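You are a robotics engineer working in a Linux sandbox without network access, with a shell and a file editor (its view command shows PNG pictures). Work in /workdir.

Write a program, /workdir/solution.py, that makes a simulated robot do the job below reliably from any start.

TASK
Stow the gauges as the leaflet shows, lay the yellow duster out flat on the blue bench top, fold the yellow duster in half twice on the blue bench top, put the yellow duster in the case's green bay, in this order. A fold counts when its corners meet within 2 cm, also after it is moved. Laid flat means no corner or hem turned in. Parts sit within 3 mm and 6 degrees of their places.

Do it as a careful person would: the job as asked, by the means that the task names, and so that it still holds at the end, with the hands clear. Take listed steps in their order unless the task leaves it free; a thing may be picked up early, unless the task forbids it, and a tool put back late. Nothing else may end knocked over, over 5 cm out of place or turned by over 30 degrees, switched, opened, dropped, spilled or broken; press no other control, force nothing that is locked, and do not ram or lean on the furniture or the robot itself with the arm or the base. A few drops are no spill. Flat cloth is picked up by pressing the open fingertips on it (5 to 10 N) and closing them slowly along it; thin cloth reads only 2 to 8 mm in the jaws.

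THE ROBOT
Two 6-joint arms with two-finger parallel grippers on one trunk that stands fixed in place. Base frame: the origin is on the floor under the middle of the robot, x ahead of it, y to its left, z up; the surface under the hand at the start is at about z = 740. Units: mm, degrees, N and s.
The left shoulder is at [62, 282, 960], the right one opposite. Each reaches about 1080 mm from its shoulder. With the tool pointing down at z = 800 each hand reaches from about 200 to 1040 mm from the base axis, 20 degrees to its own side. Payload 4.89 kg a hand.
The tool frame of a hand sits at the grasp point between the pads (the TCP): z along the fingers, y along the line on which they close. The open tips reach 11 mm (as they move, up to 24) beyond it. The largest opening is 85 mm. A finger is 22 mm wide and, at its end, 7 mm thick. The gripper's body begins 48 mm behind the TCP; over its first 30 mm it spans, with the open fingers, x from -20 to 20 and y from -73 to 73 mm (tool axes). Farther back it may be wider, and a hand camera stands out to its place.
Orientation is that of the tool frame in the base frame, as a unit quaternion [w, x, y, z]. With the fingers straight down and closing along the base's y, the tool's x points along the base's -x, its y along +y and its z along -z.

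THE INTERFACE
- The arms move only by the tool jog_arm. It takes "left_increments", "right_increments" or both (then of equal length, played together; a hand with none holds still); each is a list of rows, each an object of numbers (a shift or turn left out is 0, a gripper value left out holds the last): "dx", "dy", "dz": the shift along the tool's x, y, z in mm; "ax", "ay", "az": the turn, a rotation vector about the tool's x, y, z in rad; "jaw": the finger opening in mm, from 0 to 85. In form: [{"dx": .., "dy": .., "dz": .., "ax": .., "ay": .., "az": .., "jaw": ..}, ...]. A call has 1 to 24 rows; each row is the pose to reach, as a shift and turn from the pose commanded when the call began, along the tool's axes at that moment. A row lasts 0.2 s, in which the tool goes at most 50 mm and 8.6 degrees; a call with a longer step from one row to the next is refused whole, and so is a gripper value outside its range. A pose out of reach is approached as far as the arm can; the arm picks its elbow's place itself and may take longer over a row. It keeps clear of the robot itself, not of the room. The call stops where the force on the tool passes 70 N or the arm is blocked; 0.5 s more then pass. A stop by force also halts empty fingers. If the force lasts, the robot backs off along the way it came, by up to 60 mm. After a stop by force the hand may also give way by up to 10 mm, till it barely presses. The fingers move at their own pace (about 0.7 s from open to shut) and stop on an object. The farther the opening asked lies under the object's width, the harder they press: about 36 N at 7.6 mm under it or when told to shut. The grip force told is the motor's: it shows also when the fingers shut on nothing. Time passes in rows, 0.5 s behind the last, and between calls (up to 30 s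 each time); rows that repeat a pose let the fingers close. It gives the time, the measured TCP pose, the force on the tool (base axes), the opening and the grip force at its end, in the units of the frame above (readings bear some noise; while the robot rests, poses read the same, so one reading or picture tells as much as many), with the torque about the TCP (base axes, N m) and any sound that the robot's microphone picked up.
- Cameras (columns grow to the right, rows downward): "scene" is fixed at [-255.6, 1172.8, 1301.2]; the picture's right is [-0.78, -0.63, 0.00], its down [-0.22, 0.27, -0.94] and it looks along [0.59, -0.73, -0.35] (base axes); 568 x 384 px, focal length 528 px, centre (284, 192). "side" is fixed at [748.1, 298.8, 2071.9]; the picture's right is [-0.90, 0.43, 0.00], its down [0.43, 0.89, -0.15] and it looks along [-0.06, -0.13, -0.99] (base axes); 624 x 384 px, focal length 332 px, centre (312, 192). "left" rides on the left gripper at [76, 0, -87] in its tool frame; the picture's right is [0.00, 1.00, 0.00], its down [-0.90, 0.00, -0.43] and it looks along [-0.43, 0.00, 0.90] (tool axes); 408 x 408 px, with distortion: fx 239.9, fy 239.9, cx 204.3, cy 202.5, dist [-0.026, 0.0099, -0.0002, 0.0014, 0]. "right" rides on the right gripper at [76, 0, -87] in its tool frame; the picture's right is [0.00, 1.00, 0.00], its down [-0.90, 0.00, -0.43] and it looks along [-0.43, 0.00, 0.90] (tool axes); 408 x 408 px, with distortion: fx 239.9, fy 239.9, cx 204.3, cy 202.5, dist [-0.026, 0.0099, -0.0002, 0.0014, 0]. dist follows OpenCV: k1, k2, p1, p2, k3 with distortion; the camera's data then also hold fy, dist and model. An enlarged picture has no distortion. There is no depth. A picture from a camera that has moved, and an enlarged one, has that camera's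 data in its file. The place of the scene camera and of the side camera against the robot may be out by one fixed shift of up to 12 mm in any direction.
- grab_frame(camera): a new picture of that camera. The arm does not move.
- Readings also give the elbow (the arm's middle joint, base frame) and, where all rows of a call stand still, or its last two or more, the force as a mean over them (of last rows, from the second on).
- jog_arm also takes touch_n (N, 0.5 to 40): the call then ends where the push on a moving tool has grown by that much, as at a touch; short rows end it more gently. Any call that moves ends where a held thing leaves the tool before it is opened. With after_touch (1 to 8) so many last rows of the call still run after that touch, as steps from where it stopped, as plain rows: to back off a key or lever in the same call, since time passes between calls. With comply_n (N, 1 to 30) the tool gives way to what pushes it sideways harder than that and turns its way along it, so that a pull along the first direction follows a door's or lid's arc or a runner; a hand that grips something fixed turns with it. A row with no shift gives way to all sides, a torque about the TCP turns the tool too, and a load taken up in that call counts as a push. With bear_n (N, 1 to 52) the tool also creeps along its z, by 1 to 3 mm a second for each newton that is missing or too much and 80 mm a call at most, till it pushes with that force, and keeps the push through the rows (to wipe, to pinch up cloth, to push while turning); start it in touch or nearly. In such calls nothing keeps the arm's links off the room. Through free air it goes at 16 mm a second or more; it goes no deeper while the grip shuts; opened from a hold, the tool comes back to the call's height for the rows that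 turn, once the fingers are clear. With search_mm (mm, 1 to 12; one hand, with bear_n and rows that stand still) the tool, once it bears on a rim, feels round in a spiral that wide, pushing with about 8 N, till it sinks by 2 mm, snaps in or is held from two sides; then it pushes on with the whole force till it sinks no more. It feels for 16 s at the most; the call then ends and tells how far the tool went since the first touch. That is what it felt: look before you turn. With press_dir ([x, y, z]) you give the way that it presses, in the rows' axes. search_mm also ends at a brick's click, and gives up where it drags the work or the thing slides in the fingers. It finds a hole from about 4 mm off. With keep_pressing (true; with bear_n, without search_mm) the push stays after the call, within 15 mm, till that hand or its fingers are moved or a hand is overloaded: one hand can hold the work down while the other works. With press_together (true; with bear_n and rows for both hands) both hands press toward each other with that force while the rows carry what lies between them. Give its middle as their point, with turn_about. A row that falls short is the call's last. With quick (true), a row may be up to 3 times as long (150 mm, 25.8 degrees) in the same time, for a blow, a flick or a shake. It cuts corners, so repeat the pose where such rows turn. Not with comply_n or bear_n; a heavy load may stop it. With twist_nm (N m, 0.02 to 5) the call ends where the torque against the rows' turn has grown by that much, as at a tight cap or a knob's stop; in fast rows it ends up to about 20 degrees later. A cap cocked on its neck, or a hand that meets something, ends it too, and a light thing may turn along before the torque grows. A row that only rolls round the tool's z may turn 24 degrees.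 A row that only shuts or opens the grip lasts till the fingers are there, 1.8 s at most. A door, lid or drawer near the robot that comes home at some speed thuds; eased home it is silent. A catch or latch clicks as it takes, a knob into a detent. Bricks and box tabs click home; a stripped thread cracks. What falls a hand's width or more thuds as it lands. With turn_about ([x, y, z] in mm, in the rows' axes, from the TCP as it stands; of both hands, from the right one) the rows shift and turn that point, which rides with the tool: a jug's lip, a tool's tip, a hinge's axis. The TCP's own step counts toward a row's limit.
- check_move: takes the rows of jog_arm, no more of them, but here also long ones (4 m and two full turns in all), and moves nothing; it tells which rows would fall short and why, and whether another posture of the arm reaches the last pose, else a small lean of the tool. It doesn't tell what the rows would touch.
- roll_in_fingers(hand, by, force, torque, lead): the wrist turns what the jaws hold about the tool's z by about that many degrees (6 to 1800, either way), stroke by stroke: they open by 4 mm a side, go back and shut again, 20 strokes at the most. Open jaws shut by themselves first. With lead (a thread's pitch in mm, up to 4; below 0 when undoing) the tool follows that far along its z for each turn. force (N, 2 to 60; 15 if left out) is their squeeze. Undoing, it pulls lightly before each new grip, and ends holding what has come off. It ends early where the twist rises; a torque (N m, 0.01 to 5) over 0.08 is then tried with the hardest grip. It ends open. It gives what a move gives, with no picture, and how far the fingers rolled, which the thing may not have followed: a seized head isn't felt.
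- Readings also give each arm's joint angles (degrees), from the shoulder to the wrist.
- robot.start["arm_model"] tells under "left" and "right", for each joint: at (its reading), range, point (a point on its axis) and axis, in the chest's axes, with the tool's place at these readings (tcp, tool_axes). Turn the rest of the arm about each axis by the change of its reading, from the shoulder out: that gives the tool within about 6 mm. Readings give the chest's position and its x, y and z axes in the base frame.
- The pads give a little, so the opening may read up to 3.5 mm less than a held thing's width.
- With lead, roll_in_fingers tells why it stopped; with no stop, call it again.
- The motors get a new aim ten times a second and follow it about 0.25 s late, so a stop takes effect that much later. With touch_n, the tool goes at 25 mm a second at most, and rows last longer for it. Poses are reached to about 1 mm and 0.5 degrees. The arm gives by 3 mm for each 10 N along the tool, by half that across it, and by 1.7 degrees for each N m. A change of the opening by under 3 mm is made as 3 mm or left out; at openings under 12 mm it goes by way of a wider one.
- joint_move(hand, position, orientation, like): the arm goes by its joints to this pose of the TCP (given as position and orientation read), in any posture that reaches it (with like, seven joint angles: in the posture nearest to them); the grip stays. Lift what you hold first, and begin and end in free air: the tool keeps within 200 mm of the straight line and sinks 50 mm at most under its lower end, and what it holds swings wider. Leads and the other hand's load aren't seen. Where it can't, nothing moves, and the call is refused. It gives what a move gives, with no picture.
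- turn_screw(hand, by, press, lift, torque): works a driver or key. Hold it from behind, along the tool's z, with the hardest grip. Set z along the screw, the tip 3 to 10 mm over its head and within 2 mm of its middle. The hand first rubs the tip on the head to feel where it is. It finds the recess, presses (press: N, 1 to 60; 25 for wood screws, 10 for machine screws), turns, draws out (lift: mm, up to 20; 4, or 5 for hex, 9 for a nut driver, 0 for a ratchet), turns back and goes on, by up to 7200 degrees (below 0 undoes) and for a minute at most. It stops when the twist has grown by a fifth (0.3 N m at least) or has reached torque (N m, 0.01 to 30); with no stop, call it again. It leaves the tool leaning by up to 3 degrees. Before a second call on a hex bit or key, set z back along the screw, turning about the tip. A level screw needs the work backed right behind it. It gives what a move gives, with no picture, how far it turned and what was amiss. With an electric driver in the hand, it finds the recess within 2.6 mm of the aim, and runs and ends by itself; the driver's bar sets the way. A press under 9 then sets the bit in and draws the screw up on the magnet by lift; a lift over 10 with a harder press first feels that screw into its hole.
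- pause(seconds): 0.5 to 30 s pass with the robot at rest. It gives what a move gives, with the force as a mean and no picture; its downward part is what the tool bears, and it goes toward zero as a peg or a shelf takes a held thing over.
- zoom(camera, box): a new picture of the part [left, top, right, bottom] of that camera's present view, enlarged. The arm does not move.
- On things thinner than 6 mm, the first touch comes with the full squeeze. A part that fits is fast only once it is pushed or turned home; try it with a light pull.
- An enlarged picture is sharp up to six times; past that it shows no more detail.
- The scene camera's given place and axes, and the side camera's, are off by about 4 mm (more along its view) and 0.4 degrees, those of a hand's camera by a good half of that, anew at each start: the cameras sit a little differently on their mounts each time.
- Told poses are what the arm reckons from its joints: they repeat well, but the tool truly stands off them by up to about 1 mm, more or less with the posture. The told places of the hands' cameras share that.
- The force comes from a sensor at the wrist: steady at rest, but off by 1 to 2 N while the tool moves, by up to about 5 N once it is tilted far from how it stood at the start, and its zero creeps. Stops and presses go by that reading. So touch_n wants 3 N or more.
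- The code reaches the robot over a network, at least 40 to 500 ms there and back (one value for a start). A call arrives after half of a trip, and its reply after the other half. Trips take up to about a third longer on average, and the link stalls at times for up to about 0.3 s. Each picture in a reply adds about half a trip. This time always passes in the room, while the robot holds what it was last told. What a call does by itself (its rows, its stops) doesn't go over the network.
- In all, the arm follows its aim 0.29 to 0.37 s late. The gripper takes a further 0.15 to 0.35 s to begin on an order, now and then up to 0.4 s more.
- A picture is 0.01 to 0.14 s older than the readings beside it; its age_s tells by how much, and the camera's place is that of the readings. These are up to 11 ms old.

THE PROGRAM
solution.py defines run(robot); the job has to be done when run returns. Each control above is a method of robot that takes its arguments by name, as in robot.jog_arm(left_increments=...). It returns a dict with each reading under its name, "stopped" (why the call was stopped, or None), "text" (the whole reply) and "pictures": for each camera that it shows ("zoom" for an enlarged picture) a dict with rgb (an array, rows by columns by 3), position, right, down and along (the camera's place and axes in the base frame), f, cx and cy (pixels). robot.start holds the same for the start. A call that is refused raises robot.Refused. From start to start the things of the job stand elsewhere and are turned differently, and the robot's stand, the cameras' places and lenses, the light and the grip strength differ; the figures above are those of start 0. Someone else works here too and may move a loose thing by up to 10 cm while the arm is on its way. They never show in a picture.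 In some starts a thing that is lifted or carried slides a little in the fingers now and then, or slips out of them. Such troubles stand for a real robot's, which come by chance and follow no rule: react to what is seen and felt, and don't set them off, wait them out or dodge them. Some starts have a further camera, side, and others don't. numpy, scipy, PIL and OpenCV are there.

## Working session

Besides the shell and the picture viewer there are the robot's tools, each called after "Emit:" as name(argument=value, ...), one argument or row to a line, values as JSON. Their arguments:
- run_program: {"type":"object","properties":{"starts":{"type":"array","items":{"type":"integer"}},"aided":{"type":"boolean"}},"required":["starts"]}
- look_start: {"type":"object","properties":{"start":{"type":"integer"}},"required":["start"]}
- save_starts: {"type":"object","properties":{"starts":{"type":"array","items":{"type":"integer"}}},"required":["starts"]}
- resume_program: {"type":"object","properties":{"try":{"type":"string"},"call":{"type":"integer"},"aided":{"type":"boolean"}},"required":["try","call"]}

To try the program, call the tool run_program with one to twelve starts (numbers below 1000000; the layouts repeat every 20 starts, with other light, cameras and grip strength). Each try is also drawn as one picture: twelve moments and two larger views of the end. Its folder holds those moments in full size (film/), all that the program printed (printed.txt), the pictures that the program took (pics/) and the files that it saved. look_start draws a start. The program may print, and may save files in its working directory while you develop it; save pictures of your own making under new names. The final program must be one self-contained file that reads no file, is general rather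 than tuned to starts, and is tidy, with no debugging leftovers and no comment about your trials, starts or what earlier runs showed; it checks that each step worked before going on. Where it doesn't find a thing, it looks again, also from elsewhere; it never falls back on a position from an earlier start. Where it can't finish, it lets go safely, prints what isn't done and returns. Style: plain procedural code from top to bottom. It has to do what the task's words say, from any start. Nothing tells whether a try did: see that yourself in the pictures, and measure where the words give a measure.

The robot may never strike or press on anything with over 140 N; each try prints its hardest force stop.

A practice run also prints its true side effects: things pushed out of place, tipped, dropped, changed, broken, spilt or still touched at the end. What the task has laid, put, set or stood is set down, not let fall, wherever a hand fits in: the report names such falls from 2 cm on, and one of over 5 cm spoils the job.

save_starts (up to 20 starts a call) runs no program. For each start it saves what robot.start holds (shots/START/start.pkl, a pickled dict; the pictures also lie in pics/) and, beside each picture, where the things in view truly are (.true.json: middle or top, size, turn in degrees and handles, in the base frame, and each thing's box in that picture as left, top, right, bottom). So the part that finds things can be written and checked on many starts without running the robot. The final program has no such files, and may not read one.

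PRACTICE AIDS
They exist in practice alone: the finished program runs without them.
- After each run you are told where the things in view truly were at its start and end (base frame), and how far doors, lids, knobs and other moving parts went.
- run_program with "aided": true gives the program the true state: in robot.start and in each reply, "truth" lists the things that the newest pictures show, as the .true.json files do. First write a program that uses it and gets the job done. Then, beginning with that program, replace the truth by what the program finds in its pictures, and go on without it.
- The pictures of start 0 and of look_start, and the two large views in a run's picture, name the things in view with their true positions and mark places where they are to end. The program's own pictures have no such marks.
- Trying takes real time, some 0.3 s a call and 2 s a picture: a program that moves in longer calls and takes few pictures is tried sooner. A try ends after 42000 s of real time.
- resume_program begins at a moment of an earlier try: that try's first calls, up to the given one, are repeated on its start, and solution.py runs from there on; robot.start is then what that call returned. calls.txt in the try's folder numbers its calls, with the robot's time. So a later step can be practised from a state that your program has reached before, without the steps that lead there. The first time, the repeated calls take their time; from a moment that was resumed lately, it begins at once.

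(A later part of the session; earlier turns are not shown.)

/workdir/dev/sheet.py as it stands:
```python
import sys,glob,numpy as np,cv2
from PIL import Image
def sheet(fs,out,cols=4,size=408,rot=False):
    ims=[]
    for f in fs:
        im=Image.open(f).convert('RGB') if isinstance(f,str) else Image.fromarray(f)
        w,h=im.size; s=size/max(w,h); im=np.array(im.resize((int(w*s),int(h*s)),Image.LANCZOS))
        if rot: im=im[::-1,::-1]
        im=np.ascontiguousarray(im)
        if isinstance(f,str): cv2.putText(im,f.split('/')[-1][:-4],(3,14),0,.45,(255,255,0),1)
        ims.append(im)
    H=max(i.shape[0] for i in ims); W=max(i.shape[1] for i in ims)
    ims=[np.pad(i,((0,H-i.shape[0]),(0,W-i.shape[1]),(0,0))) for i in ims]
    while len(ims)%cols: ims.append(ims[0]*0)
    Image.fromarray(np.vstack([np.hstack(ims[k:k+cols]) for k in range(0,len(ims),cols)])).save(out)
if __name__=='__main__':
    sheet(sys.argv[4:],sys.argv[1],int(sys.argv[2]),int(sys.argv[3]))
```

Emit:
run_program(
  starts=[40,41,42,43,47,49,51,56],
)

```text
start 40: the program ran to its end; ended at 75 s after 55 calls; force stops 0; side effects: none; picture: runs/008_start40/film.png
truly, at the start (base frame, mm): small setting ring middle [951.0, -281.0, 748.0], turned 18.0 degrees; small master plug middle [671.0, 99.0, 762.0], turned -42.0 degrees; middle setting ring middle [690.0, -266.0, 748.0], turned 68.0 degrees; middle master plug middle [533.0, 42.0, 762.0], turned -50.0 degrees; large setting ring middle [712.0, -359.0, 748.0], turned -179.0 degrees; large master plug middle [598.0, 218.0, 762.0], turned -51.0 degrees; small vee block middle [839.0, 69.0, 755.0], turned -6.0 degrees; small vee block middle [755.0, 74.0, 755.0], turned 121.0 degrees; cylinder square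 middle [672.0, 142.0, 763.0], turned 0.0 degrees; yellow duster middle [698.0, 438.0, 754.0], its own corners [[749.0, 485.0, 742.0], [801.0, 394.0, 763.0], [651.0, 297.0, 741.0], [611.0, 515.0, 741.0]], 42% lying open; blue bench top top [800.0, 90.0, 740.0], turned -90.0 degrees; case's green bay top [593.0, -120.0, 750.0], turned -90.0 degrees; wooden case middle [665.0, -120.0, 757.0], turned -90.0 degrees
truly, at the end (base frame, mm): small setting ring middle [951.0, -281.0, 748.0], turned 18.0 degrees; small master plug middle [671.0, 99.0, 762.0], turned -42.0 degrees; middle setting ring middle [690.0, -266.0, 748.0], turned 68.0 degrees; middle master plug middle [533.0, 42.0, 762.0], turned -50.0 degrees; large setting ring middle [712.0, -359.0, 748.0], turned -179.0 degrees; large master plug middle [598.0, 218.0, 762.0], turned -51.0 degrees; small vee block middle [839.0, 69.0, 755.0], turned -6.0 degrees; small vee block middle [755.0, 74.0, 755.0], turned 121.0 degrees; cylinder square middle [672.0, 142.0, 763.0], turned 0.0 degrees; yellow duster middle [698.0, 438.0, 754.0], its own corners [[749.0, 485.0, 742.0], [801.0, 394.0, 763.0], [651.0, 297.0, 741.0], [611.0, 515.0, 741.0]], 42% lying open; blue bench top top [800.0, 90.0, 740.0], turned -90.0 degrees; case's green bay top [593.0, -120.0, 750.0], turned -90.0 degrees
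STUCK the case was not found

start 41: the program ran to its end; ended at 360 s after 209 calls; force stops 0; side effects: none; picture: runs/008_start41/film.png
truly, at the start (base frame, mm): small setting ring middle [655.0, -383.0, 748.0], turned -154.0 degrees; small master plug middle [743.0, 149.0, 762.0], turned 161.0 degrees; middle setting ring middle [679.0, -455.0, 748.0], turned -64.0 degrees; middle master plug middle [913.0, 96.0, 762.0], turned 76.0 degrees; large setting ring middle [489.0, -413.0, 748.0], turned -6.0 degrees; large master plug middle [811.0, 34.0, 762.0], turned 84.0 degrees; small vee block middle [533.0, -46.0, 755.0], turned 147.0 degrees; small vee block middle [760.0, 55.0, 755.0], turned 105.0 degrees; cylinder square middle [567.0, 4.0, 763.0], turned -180.0 degrees; yellow duster middle [581.0, 346.0, 760.0], its own corners [[599.0, 399.0, 742.0], [627.0, 310.0, 749.0], [590.0, 206.0, 741.0], [548.0, 396.0, 741.0]], 32% lying open; blue bench top top [750.0, -10.0, 740.0], turned -90.0 degrees; case's green bay top [543.0, -220.0, 750.0], turned -90.0 degrees; wooden case middle [615.0, -220.0, 757.0], turned -90.0 degrees; leaflet middle [971.0, -160.0, 873.0], turned -92.0 degrees
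truly, at the end (base frame, mm): small setting ring middle [668.0, -159.0, 770.0], turned -124.0 degrees; small master plug middle [763.0, -161.0, 772.0], turned 160.0 degrees; middle setting ring middle [667.0, -218.0, 770.0], turned -65.0 degrees; middle master plug middle [763.0, -222.0, 772.0], turned 120.0 degrees; large setting ring middle [668.0, -284.0, 770.0], turned -6.0 degrees; large master plug middle [763.0, -284.0, 772.0], turned 84.0 degrees; small vee block middle [717.0, -189.0, 765.0], turned -90.0 degrees; small vee block middle [717.0, -256.0, 765.0], turned 90.0 degrees; cylinder square middle [717.0, -300.0, 773.0], turned 165.0 degrees; yellow duster middle [581.0, 346.0, 760.0], its own corners [[599.0, 399.0, 742.0], [627.0, 310.0, 749.0], [590.0, 206.0, 741.0], [548.0, 396.0, 741.0]], 32% lying open; blue bench top top [750.0, -10.0, 740.0], turned -90.0 degrees; case's green bay top [544.0, -222.0, 750.0], turned -90.0 degrees; wooden case middle [616.0, -222.0, 757.0], turned -90.0 degrees

start 42: the program ran to its end; ended at 414 s after 207 calls; force stops 0; side effects: none; picture: runs/008_start42/film.png
truly, at the start (base frame, mm): small setting ring middle [357.0, -471.0, 748.0], turned 126.0 degrees; small master plug middle [652.0, -37.0, 762.0], turned -32.0 degrees; middle setting ring middle [677.0, -417.0, 748.0], turned -143.0 degrees; middle master plug middle [782.0, 44.0, 762.0], turned 101.0 degrees; large setting ring middle [460.0, -417.0, 748.0], turned -4.0 degrees; large master plug middle [658.0, 90.0, 762.0], turned -133.0 degrees; small vee block middle [746.0, -66.0, 755.0], turned -91.0 degrees; small vee block middle [555.0, -51.0, 755.0], turned 112.0 degrees; cylinder square middle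 [484.0, -98.0, 763.0], turned 71.0 degrees; yellow duster middle [455.0, 289.0, 756.0], its own corners [[487.0, 356.0, 741.0], [539.0, 242.0, 749.0], [470.0, 154.0, 741.0], [343.0, 365.0, 741.0]], 42% lying open; blue bench top top [650.0, -60.0, 740.0], turned -90.0 degrees; case's green bay top [443.0, -270.0, 750.0], turned -90.0 degrees; wooden case middle [515.0, -270.0, 757.0], turned -90.0 degrees
truly, at the end (base frame, mm): small setting ring middle [564.0, -202.0, 770.0], turned 125.0 degrees; small master plug middle [659.0, -205.0, 772.0], turned -31.0 degrees; middle setting ring middle [563.0, -262.0, 770.0], turned -145.0 degrees; middle master plug middle [659.0, -266.0, 772.0], turned 102.0 degrees; large setting ring middle [563.0, -328.0, 770.0], turned -5.0 degrees; large master plug middle [659.0, -329.0, 772.0], turned -134.0 degrees; small vee block middle [613.0, -232.0, 765.0], turned 90.0 degrees; small vee block middle [613.0, -300.0, 765.0], turned -91.0 degrees; cylinder square middle [612.0, -345.0, 773.0], turned 69.0 degrees; yellow duster middle [455.0, 289.0, 756.0], its own corners [[487.0, 356.0, 741.0], [539.0, 242.0, 749.0], [470.0, 154.0, 741.0], [343.0, 365.0, 741.0]], 42% lying open; blue bench top top [650.0, -60.0, 740.0], turned -90.0 degrees; case's green bay top [440.0, -266.0, 750.0], turned -90.0 degrees; wooden case middle [511.0, -266.0, 757.0], turned -90.0 degrees

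start 43: the program ran to its end; ended at 84 s after 55 calls; force stops 0; side effects: none; picture: runs/008_start43/film.png
truly, at the start (base frame, mm): small setting ring middle [886.0, -508.0, 748.0], turned -129.0 degrees; small master plug middle [924.0, 8.0, 762.0], turned 84.0 degrees; middle setting ring middle [768.0, -399.0, 748.0], turned 41.0 degrees; middle master plug middle [756.0, -51.0, 762.0], turned -165.0 degrees; large setting ring middle [917.0, -386.0, 748.0], turned -139.0 degrees; large master plug middle [585.0, 102.0, 762.0], turned 139.0 degrees; small vee block middle [878.0, 87.0, 755.0], turned 28.0 degrees; small vee block middle [847.0, 3.0, 755.0], turned 30.0 degrees; cylinder square middle [652.0, -16.0, 763.0], turned 32.0 degrees; yellow duster middle [685.0, 361.0, 757.0], its own corners [[695.0, 430.0, 741.0], [768.0, 355.0, 751.0], [741.0, 236.0, 741.0], [610.0, 389.0, 741.0]], 34% lying open; blue bench top top [850.0, -10.0, 740.0], turned -90.0 degrees; case's green bay top [657.0, -227.0, 750.0], turned -90.0 degrees; wooden case middle [728.0, -226.0, 757.0], turned -90.0 degrees
truly, at the end (base frame, mm): small setting ring middle [886.0, -508.0, 748.0], turned -129.0 degrees; small master plug middle [924.0, 8.0, 762.0], turned 84.0 degrees; middle setting ring middle [768.0, -399.0, 748.0], turned 41.0 degrees; middle master plug middle [756.0, -51.0, 762.0], turned -165.0 degrees; large setting ring middle [917.0, -386.0, 748.0], turned -139.0 degrees; large master plug middle [585.0, 102.0, 762.0], turned 139.0 degrees; small vee block middle [878.0, 87.0, 755.0], turned 28.0 degrees; small vee block middle [847.0, 3.0, 755.0], turned 30.0 degrees; cylinder square middle [652.0, -16.0, 763.0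], turned 32.0 degrees; yellow duster middle [685.0, 361.0, 757.0], its own corners [[695.0, 430.0, 741.0], [768.0, 355.0, 751.0], [741.0, 236.0, 741.0], [610.0, 389.0, 741.0]], 34% lying open; blue bench top top [850.0, -10.0, 740.0], turned -90.0 degrees; case's green bay top [657.0, -227.0, 750.0], turned -90.0 degrees
STUCK the case was not found

start 47: the program ran to its end; ended at 429 s after 217 calls; force stops 0; side effects: none; picture: runs/008_start47/film.png
truly, at the start (base frame, mm): small setting ring middle [747.0, -319.0, 748.0], turned -34.0 degrees; small master plug middle [623.0, 27.0, 762.0], turned 44.0 degrees; middle setting ring middle [523.0, -291.0, 748.0], turned 146.0 degrees; middle master plug middle [775.0, -108.0, 762.0], turned 130.0 degrees; large setting ring middle [755.0, -400.0, 748.0], turned 124.0 degrees; large master plug middle [577.0, 229.0, 762.0], turned 86.0 degrees; small vee block middle [460.0, 34.0, 755.0], turned 128.0 degrees; small vee block middle [664.0, 265.0, 755.0], turned -129.0 degrees; cylinder square middle [640.0, 184.0, 763.0], turned -170.0 degrees; yellow duster middle [537.0, 424.0, 759.0], its own corners [[580.0, 470.0, 741.0], [623.0, 381.0, 753.0], [520.0, 304.0, 741.0], [494.0, 476.0, 741.0]], 33% lying open; blue bench top top [700.0, 90.0, 740.0], turned -90.0 degrees; case's green bay top [493.0, -120.0, 750.0], turned -90.0 degrees; wooden case middle [565.0, -120.0, 757.0], turned -90.0 degrees; leaflet middle [913.0, -78.0, 873.0], turned -92.0 degrees
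truly, at the end (base frame, mm): small setting ring middle [614.0, -43.0, 770.0], turned -34.0 degrees; small master plug middle [709.0, -48.0, 772.0], turned 43.0 degrees; middle setting ring middle [612.0, -103.0, 770.0], turned 144.0 degrees; middle master plug middle [707.0, -110.0, 772.0], turned 133.0 degrees; large setting ring middle [610.0, -169.0, 770.0], turned 124.0 degrees; large master plug middle [706.0, -172.0, 772.0], turned 85.0 degrees; small vee block middle [662.0, -74.0, 765.0], turned -91.0 degrees; small vee block middle [661.0, -142.0, 765.0], turned -92.0 degrees; cylinder square middle [659.0, -187.0, 773.0], turned -172.0 degrees; yellow duster middle [537.0, 424.0, 759.0], its own corners [[580.0, 470.0, 741.0], [623.0, 381.0, 753.0], [520.0, 304.0, 741.0], [494.0, 476.0, 741.0]], 33% lying open; blue bench top top [700.0, 90.0, 740.0], turned -90.0 degrees; case's green bay top [489.0, -104.0, 750.0], turned -92.0 degrees

start 49: the program ran to its end; ended at 246 s after 178 calls; force stops 0; side effects: none; picture: runs/008_start49/film.png
truly, at the start (base frame, mm): small setting ring middle [522.0, -381.0, 748.0], turned -94.0 degrees; small master plug middle [781.0, -261.0, 762.0], turned 179.0 degrees; middle setting ring middle [704.0, -77.0, 748.0], turned -78.0 degrees; middle master plug middle [788.0, -60.0, 762.0], turned 43.0 degrees; large setting ring middle [702.0, -403.0, 748.0], turned 41.0 degrees; large master plug middle [621.0, -71.0, 762.0], turned 115.0 degrees; small vee block middle [712.0, 68.0, 755.0], turned 20.0 degrees; small vee block middle [625.0, 64.0, 755.0], turned 123.0 degrees; cylinder square middle [507.0, -35.0, 763.0], turned 32.0 degrees; yellow duster middle [632.0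, 335.0, 754.0], its own corners [[673.0, 406.0, 741.0], [693.0, 323.0, 748.0], [646.0, 191.0, 741.0], [491.0, 367.0, 741.0]], 43% lying open; blue bench top top [700.0, -10.0, 740.0], turned -90.0 degrees; case's green bay top [493.0, -220.0, 750.0], turned -90.0 degrees; wooden case middle [565.0, -220.0, 757.0], turned -90.0 degrees
truly, at the end (base frame, mm): small setting ring middle [617.0, -156.0, 770.0], turned -95.0 degrees; small master plug middle [782.0, -260.0, 762.0], turned -180.0 degrees; middle setting ring middle [617.0, -216.0, 770.0], turned -18.0 degrees; middle master plug middle [711.0, -219.0, 772.0], turned 44.0 degrees; large setting ring middle [617.0, -282.0, 770.0], turned 41.0 degrees; large master plug middle [712.0, -281.0, 772.0], turned 114.0 degrees; small vee block middle [666.0, -254.0, 765.0], turned -90.0 degrees; small vee block middle [666.0, -186.0, 765.0], turned -90.0 degrees; cylinder square middle [666.0, -298.0, 773.0], turned 32.0 degrees; yellow duster middle [632.0, 335.0, 754.0], its own corners [[673.0, 406.0, 741.0], [693.0, 323.0, 748.0], [646.0, 191.0, 741.0], [491.0, 367.0, 741.0]], 43% lying open; blue bench top top [700.0, -10.0, 740.0], turned -90.0 degrees; case's green bay top [493.0, -220.0, 750.0], turned -90.0 degrees; wooden case middle [565.0, -220.0, 757.0], turned -90.0 degrees

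start 51: the program ran to its end; ended at 297 s after 189 calls; force stops 0; side effects: none; picture: runs/008_start51/film.png
truly, at the start (base frame, mm): small setting ring middle [696.0, -415.0, 748.0], turned 150.0 degrees; small master plug middle [660.0, 73.0, 762.0], turned -11.0 degrees; middle setting ring middle [858.0, -384.0, 748.0], turned 106.0 degrees; middle master plug middle [773.0, 90.0, 762.0], turned 63.0 degrees; large setting ring middle [428.0, -327.0, 748.0], turned -14.0 degrees; large master plug middle [467.0, -11.0, 762.0], turned -30.0 degrees; small vee block middle [570.0, 213.0, 755.0], turned -82.0 degrees; small vee block middle [777.0, -271.0, 755.0], turned 29.0 degrees; cylinder square middle [691.0, 9.0, 763.0], turned -55.0 degrees; yellow duster middle [597.0, 402.0, 759.0], its own corners [[624.0, 466.0, 741.0], [651.0, 375.0, 747.0], [584.0, 254.0, 741.0], [573.0, 459.0, 741.0]], 34% lying open; blue bench top top [700.0, 40.0, 740.0], turned -90.0 degrees; case's green bay top [493.0, -170.0, 750.0], turned -90.0 degrees; wooden case middle [565.0, -170.0, 757.0], turned -90.0 degrees; leaflet middle [927.0, -43.0, 873.0], turned -88.0 degrees
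truly, at the end (base frame, mm): small setting ring middle [619.0, -104.0, 770.0], turned 149.0 degrees; small master plug middle [714.0, -106.0, 772.0], turned -10.0 degrees; middle setting ring middle [618.0, -164.0, 770.0], turned 106.0 degrees; middle master plug middle [714.0, -168.0, 772.0], turned 65.0 degrees; large setting ring middle [618.0, -230.0, 770.0], turned -14.0 degrees; large master plug middle [714.0, -230.0, 772.0], turned -22.0 degrees; small vee block middle [668.0, -202.0, 765.0], turned 90.0 degrees; small vee block middle [667.0, -134.0, 765.0], turned -89.0 degrees; cylinder square middle [667.0, -246.0, 773.0], turned -55.0 degrees; yellow duster middle [597.0, 402.0, 759.0], its own corners [[624.0, 466.0, 741.0], [651.0, 375.0, 747.0], [584.0, 254.0, 741.0], [573.0, 459.0, 741.0]], 34% lying open; blue bench top top [700.0, 40.0, 740.0], turned -90.0 degrees; case's green bay top [495.0, -168.0, 750.0], turned -90.0 degrees; wooden case middle [566.0, -168.0, 757.0], turned -90.0 degrees
truly, parts that move: bar lathe emergency stop switch slides from 0 (shut) to 12 (open) mm: 0 at the start, 0 to 0 on the way, 0 at the end

start 56: the program ran to its end; ended at 565 s after 318 calls; force stops 0; side effects: none; picture: runs/008_start56/film.png
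truly, at the start (base frame, mm): small setting ring middle [928.0, -263.0, 748.0], turned 113.0 degrees; small master plug middle [897.0, 168.0, 762.0], turned -120.0 degrees; middle setting ring middle [898.0, -391.0, 748.0], turned 115.0 degrees; middle master plug middle [945.0, -72.0, 762.0], turned 143.0 degrees; large setting ring middle [868.0, 10.0, 748.0], turned 60.0 degrees; large master plug middle [643.0, 22.0, 762.0], turned 16.0 degrees; small vee block middle [863.0, 95.0, 755.0], turned 115.0 degrees; small vee block middle [804.0, -13.0, 755.0], turned -78.0 degrees; cylinder square middle [768.0, 58.0, 763.0], turned -20.0 degrees; yellow duster middle [735.0, 399.0, 754.0], its own corners [[778.0, 445.0, 741.0], [819.0, 335.0, 773.0], [696.0, 254.0, 741.0], [628.0, 495.0, 741.0]], 47% lying open; blue bench top top [850.0, 40.0, 740.0], turned -90.0 degrees; case's green bay top [643.0, -170.0, 750.0], turned -90.0 degrees; wooden case middle [715.0, -170.0, 757.0], turned -90.0 degrees
truly, at the end (base frame, mm): small setting ring middle [927.0, -265.0, 748.0], turned 106.0 degrees; small master plug middle [857.0, -103.0, 772.0], turned -113.0 degrees; middle setting ring middle [763.0, -163.0, 770.0], turned 116.0 degrees; middle master plug middle [858.0, -166.0, 772.0], turned 143.0 degrees; large setting ring middle [763.0, -228.0, 770.0], turned 70.0 degrees; large master plug middle [859.0, -227.0, 772.0], turned 17.0 degrees; small vee block middle [812.0, -200.0, 765.0], turned 91.0 degrees; small vee block middle [811.0, -132.0, 765.0], turned -88.0 degrees; cylinder square middle [813.0, -244.0, 773.0], turned -50.0 degrees; yellow duster middle [735.0, 399.0, 754.0], its own corners [[778.0, 445.0, 741.0], [819.0, 335.0, 773.0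], [696.0, 254.0, 741.0], [628.0, 495.0, 741.0]], 47% lying open; blue bench top top [850.0, 40.0, 740.0], turned -90.0 degrees; case's green bay top [639.0, -168.0, 750.0], turned -89.0 degrees
```

```bash
cd /workdir; grep mount runs/008_start42/log.txt | head -14; grep -A1 settle runs/008_start42/log.txt | head -12;  for d in runs/008_*; do echo $d; cat $d/printed.txt | tail -3; grep -E "touch|search|failed" $d/log.txt | awk '{printf "%s ", $0; print ""}' | sed -E 's/stopped in.*//; s/\[[-0-9., ]*\] *$//' | tr '\n' ' ' | cut -c1-700; echo; done
```

```text
[15 25s]    mount right [0.6 0.2 0.1] yaw -70.25 [ 612.1 -237.6  930.6] [-0.13 -0.06 -0.05]
[17 28s]    mount right [ 1.02  0.38 -0.51] yaw 0.23 [ 641.8 -267.9  890. ] [-0.01 -0.15  0.12]
[19 32s]    mount right [ 0.5   0.82 -0.02] yaw 69.69 [ 611.4 -297.   929.9] [-0.12 -0.08 -0.05]
[21 36s]    mount right [0.76 0.45 0.25] yaw 0.19 [659.7  91.3 879.5] [-0.05 -0.15 -0.08]
[25 43s]    mount right [0.83 0.56 0.26] yaw 0.18 [657.2  89.9 789. ] [-0.02 -0.12 -0.06]
[28 49s]    mount right [0.97 0.99 0.12] yaw 0.21 [ 662.8 -332.9  857.7] [-0.01 -0.06  0.02]
[29 49s]    mount right [0.97 1.12 0.02] yaw 0.21 [ 662.8 -332.9  857.7] [-0.03 -0.06  0.02]
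[38 66s]    mount right [ 0.99  0.   -0.16] yaw 0.31 [784.4  44.5 882. ] [-0.23 -0.07  0.04]
[42 72s]    mount right [ 1.17  0.71 -0.04] yaw 0.32 [781.8  44.1 789.2] [-0.07 -0.12  0.02]
[45 78s]    mount right [ 1.07  0.59 -0.24] yaw -0.13 [ 662.5 -270.4  857.2] [ 0.01 -0.12 -0.1 ]
[46 78s]    mount right [ 1.07  0.52 -0.44] yaw -0.13 [ 662.5 -270.4  857.2] [-0.01 -0.12 -0.1 ]
[54 110s]    mount right [ 0.7   0.48 -0.06] yaw 0.13 [650.5 -36.  880.6] [-0.01 -0.15 -0.01]
[58 118s]    mount right [ 1.16  0.66 -0.06] yaw -0.22 [652.5 -35.8 789.1] [-0.   -0.06 -0.12]
[61 122s]    mount right [0.69 0.64 0.1 ] yaw -0.04 [ 662.1 -208.7  856.6] [-0.05 -0.11 -0.07]
[30 52s]    settle [ 0.59  0.78 -0.5 ] 0.26
[31 53s]    settle [ 0.29 -0.22  0.1 ] 0.4
[32 55s]    settle [-0.41  0.08 -0.2 ] 0.34
[33 56s] entry [-0.31  0.08  0.4 ]
--
[47 81s]    settle [ 0.08 -0.19 -0.4 ] 0.23
[48 82s]    settle [-0.12 -0.19  0.2 ] 0.23
[48 82s] entry [-0.12 -0.19  0.2 ]
--
[63 125s]    settle [0.61 0.54 0.01] 0.28
[64 126s]    settle [ 0.11 -0.46 -0.29] 0.36
[65 128s]    settle [-0.39  0.04  0.21] 0.47
runs/008_start40
STUCK the case was not found

runs/008_start41
[48 82s] touch [-0.16 -0.2   0.1 ]  [78 135s] touch [ 0.2   0.03 -0.1 ]  [92 155s] touch [ 0.43  0.34 -0.4 ] [-0.9, -0.4, 4.1] None  [106 179s] touch [ 0.24  0.15 -0.1 ]  [127 218s] touch [-0.15 -0.05  0.2 ]  [134 230s] grip failed 18.8 None  [154 257s] touch [-0.02 -0.36 -0.1 ]  [173 286s] touch [ 0.06  0.2  10.  ]  [174 304s] search [ 0.36 -2.8  -2.  ] [4.2, 5.8, 3.9] None  [191 331s] touch [ 0.35  0.19 -0.81]  [206 354s] touch [-0.23 -0.22 -0.21]  

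runs/008_start42
[34 59s] touch [0.19 0.08 0.2 ]  [49 84s] touch [-0.12  0.11 10.5 ]  [50 103s] search [-1.12  3.31 -1.5 ] [-0.5, 0.5, 6.1] None  [67 132s] touch [-0.19  0.14 -0.09]  [93 175s] touch [ 0.33 -0.14  0.01]  [109 202s] touch [ 0.12  0.23 11.95]  [110 220s] search [-0.98  2.43 11.85] [-2.1, 0.8, 7.0] None  [130 259s] touch [ 0.25 -0.06 -0.3 ]  [153 296s] touch [ 0.47 -0.66 14.2 ]  [154 302s] search [-2.43  0.44  2.1 ]  [171 330s] touch [ 0.37 -0.5  10.6 ]  [172 348s] search [-2.33  0.5  -1.9 ] [-1.2, 5.6, 7.2] None  [189 379s] touch [-0.07 -0.41  0.11]  [204 407s] touch [-0.14 -0.4  -0.1 ]  

runs/008_start43
STUCK the case was not found

runs/008_start47
[33 49s] touch [ 0.5   0.35 -0.2 ]  [50 72s] touch [-0.07 -0.08 10.59]  [51 90s] search [ 0.73  2.82 -0.11] [-5.5, -0.3, 7.0] None  [68 111s] touch [-0.39  0.34 11.  ]  [69 130s] search [-2.59  1.84 -0.9 ] [-3.1, -5.8, 8.8] None  [93 165s] touch [ 0.2  -0.11 11.  ]  [94 184s] search [-1.6   1.79 -0.1 ] [-5.1, -5.9, 9.9] None  [124 237s] touch [ 0.06  0.54 -0.4 ]  [157 285s] touch [ 0.24  0.09 11.  ]  [158 303s] search [-1.86  1.09 -0.  ] [-2.8, -6.9, 6.7] None  [175 330s] touch [-0.28 -0.17 10.21]  [176 348s] search [ 0.72  2.83 -1.79] [-7.3, 1.1, 8.2] None  [196 378s] touch [ 0.09 -0.14  0.2 ]  [213 404s] touch [-0.06 -0.09 11.19]  [214 422s] search [-1.86  2.01 -0.81] [-7.6, -4.4, 4.7] Non

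runs/008_start49
[33 42s] touch [-0.53  0.36 -0.2 ]  [47 60s] touch [ 0.11  0.31 -0.  ]  [64 80s] touch [ 1.33  0.1  -3.26] [0.3, -0.1, 0.2] None  [88 118s] touch [ 0.02 -0.53  0.  ]  [105 144s] touch [ 0.09 -0.41 -0.  ]  [122 168s] touch [0.35 0.05 0.2 ]  [139 190s] touch [ 0.49  0.06 -0.39]  [158 217s] touch [-0.55 -0.26  0.09]  [175 240s] touch [-0.15  0.14 -0.11]  

runs/008_start51
[35 48s] touch [ 0.18 -0.53 -0.09]  [52 70s] touch [ 0.02  0.04 -0.19]  [69 91s] touch [-0.32 -0.35 10.6 ]  [70 109s] search [ 1.38  1.55 -2.4 ] [-2.1, 6.5, 6.5] None  [93 150s] touch [ 1.   -0.09 11.6 ]  [94 154s] search [ 0.2  -1.09 -0.1 ]  [118 191s] touch [-0.4   0.53  0.09]  [137 217s] touch [-0.14  0.45  0.1 ]  [152 241s] touch [0.16 0.33 0.16]  [169 265s] touch [ 0.18  0.31 -0.49]  [186 291s] touch [ 0.08  0.02 -0.2 ]  

runs/008_start56
[48 75s] touch [-0.47  0.07 10.9 ]  [49 93s] search [-2.07  2.57 -1.6 ] [-5.2, -3.0, 8.4] None  [77 133s] touch [-0.34 -0.18  0.1 ]  [132 208s] touch [ 0.02  0.04 11.2 ]  [133 211s] search [-0.28  0.44 -0.3 ]  [168 285s] touch [ 0.07 -0.15  0.  ]  [187 321s] touch [-0.19  0.14  0.1 ]  [207 358s] touch [ 0.04 -0.42 10.8 ]  [208 376s] search [-2.16  1.58 -0.5 ] [-5.3, -6.8, 8.6] None  [245 439s] touch [-0.32  0.01 -2.82] [0.4, -0.2, 0.2] None  [268 469s] touch [ 0.21 -0.51 -0.32]  [315 558s] touch [ 0.28 -0.54 -0.91]  
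```

```bash
cd /workdir
grep -v mount runs/008_start40/log.txt | head -5; grep -v mount runs/008_start43/log.txt | head -4; echo; grep -v -E "mount|settle" runs/008_start49/log.txt | sed -n 17,25p | cut -c1-170; echo;  grep -v -E "mount|settle" runs/008_start56/log.txt | tail -32 | cut -c1-170; grep -B4 -A3 failed runs/008_start41/log.txt | grep -v mount | cut -c1-150
python3 dev/sheet.py v/a.png 4 400 $(ls runs/008_start40/d*case.jpg | head -2) $(ls runs/008_start43/d*case.jpg | head -2) $(ls runs/008_start49/d0[56]*held.jpg | tail -2)  $(ls runs/008_start56/d*held.jpg | tail -10)
```

```text
[16 20s] case [ 663.1  -118.84   -0.52] 0.62 336
[18 23s] case [ 664.66 -121.53   -0.23] 0.5 537
[34 43s] case [ 663.33 -118.81   -0.52] 0.66 331
[36 46s] case [ 664.61 -121.58   -0.28] 0.51 537
[52 68s] case [ 663.19 -118.95   -0.53] 0.63 332
[16 22s] case [ 727.09 -226.86    0.66] 0.65 328
[18 26s] case [ 727.61 -229.58    0.8 ] 0.52 537
[34 48s] case [ 727.34 -226.24    0.42] 0.67 319
[36 51s] case [ 727.41 -229.36    0.8 ] 0.53 537

[46 57s] entry [0.01 0.31 0.2 ]
[47 60s] touch [ 0.11  0.31 -0.  ] [-0.1, -0.1, 0.9] stopped in row 10 (right hand): the force on the tool changed by as much as
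[51 64s] identify [ 782.02 -260.68] 0.89 small plug [ 782.98 -260.88    0.  ]
[51 64s] grip small plug right 0.0 0.0 15.0 35.91
[55 69s] held small plug w 14.8 [-0.43  0.36  0.   -0.  ] 0.63 [0.84] free [ 0.1   0.31 -0.45 -2.2 ] 0.88
[58 72s] held small plug w 6.8 [-8.17  2.34 -0.    0.  ] 0.39 [0.1] free [-12.11   2.42   3.86   0.52] 0.47
[59 72s] case [ 565.73 -219.02   -0.11] 1.0 166
[63 77s] entry [-0.47 -0.1   0.94]
[64 80s] touch [ 1.33  0.1  -3.26] [0.3, -0.1, 0.2] None

[213 386s] identify [866.06  11.02] 0.9 large ring [866.38  11.29   0.  ]
[213 386s] grip large ring left 0.0 -12.0 46.0 40.16
[217 394s] held large ring w 45.6 [-2.36  0.19  4.08  0.  ] 0.95 [0.92] free [-2.34  0.19  4.06  0.07] 0.94
[227 413s] identify [841.97  -5.13] 0.51 small ring [856.28  -5.53   0.  ]
[232 420s] identify [ 922.77 -262.79] 0.9 small ring [ 928.62 -263.41    0.  ]
[232 420s] grip small ring right 0.0 0.0 34.0 34.63
[236 426s] held small ring w 33.8 [0.17 0.14 0.   0.  ] 0.76 [0.82] free [-0.22  0.1   0.58 -0.13] 0.85
[239 430s] held small ring w 24.7 [ 8.15  2.08 -0.   -0.  ] 0.25 [0.19] free [ 6.89  2.32  1.36 -5.52] 0.26
[240 430s] case [ 710.97 -166.82    0.48] 1.0 93
[244 436s] entry [-0.72 -0.29 -0.32]
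[245 439s] touch [-0.32  0.01 -2.82] [0.4, -0.2, 0.2] None
[255 449s] identify [ 897.58 -391.3 ] 0.93 middle ring [ 898.02 -391.24    0.  ]
[255 449s] grip middle ring right 0.0 0.0 40.0 89.99
[259 456s] held middle ring w 39.9 [-0.52  0.23  0.01  0.  ] 0.89 [0.89] free [-0.91  0.22  0.55 -0.13] 0.91
[262 460s] held middle ring w 39.9 [-0.1   0.21  0.01  0.  ] 0.9 [0.84] free [-0.39  0.2   0.4  -0.13] 0.91
[263 460s] case [ 711.07 -166.79    0.49] 0.96 105
[267 466s] entry [ 0.51 -0.61  0.18]
[268 469s] touch [ 0.21 -0.51 -0.32] [0.7, 0.7, 0.4] stopped in row 10 (right hand): the force on the tool changed by as much as
[272 474s] identify [862.84  -6.08] 0.92 large ring [863.22  -5.99   0.  ]
[272 474s] grip large ring left 0.0 -12.0 46.0 20.55
[277 488s] held large ring w 45.2 [-1.1   0.34  3.96  0.  ] 0.86 [0.91] free [-1.02  0.34  3.75  0.5 ] 0.95
[287 507s] identify [839.52  -9.76] 0.55 middle ring [853.97 -11.26   0.  ]
[289 509s] identify [858.16 -10.43] 0.92 large ring [858.58 -10.54   0.  ]
[289 509s] grip large ring left 0.0 -12.0 46.0 16.05
[294 522s] held large ring w 46.0 [-1.03  0.39  3.94  0.  ] 0.97 [0.91] free [-0.99  0.39  3.86  0.2 ] 0.95
[302 539s] identify [785.8   -0.47] 0.92 large ring [786.12  -0.48   0.  ]
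[302 539s] grip large ring right 0.0 0.0 46.0 26.58
[306 545s] held large ring w 46.0 [-0.49  0.17  0.63 -0.  ] 0.88 [0.88] free [-0.56  0.16  0.77 -0.28] 0.93
[309 549s] held large ring w 46.0 [-0.29 -0.61  0.48  0.  ] 0.88 [0.8] free [-0.27 -0.61  0.43  0.12] 0.88
[310 549s] case [ 711.28 -166.66    0.51] 1.0 85
[314 555s] entry [-0.52  0.06 -0.21]
[315 558s] touch [ 0.28 -0.54 -0.91] [0.0, 0.1, -1.0] stopped in row 10 (right hand): the force on the tool changed by as much as
[127 218s] touch [-0.15 -0.05  0.2 ] [0.6, -0.3, 0.3] stopped in row 9 (right hand): the force on the tool changed by as much as 
[131 223s] identify [537.58 -44.71] 0.91 vee block [533.98 -46.18 146.49]
[131 223s] grip vee block right -33.51 0.0 28.0 45.73
[134 230s] grip failed 18.8 None
```

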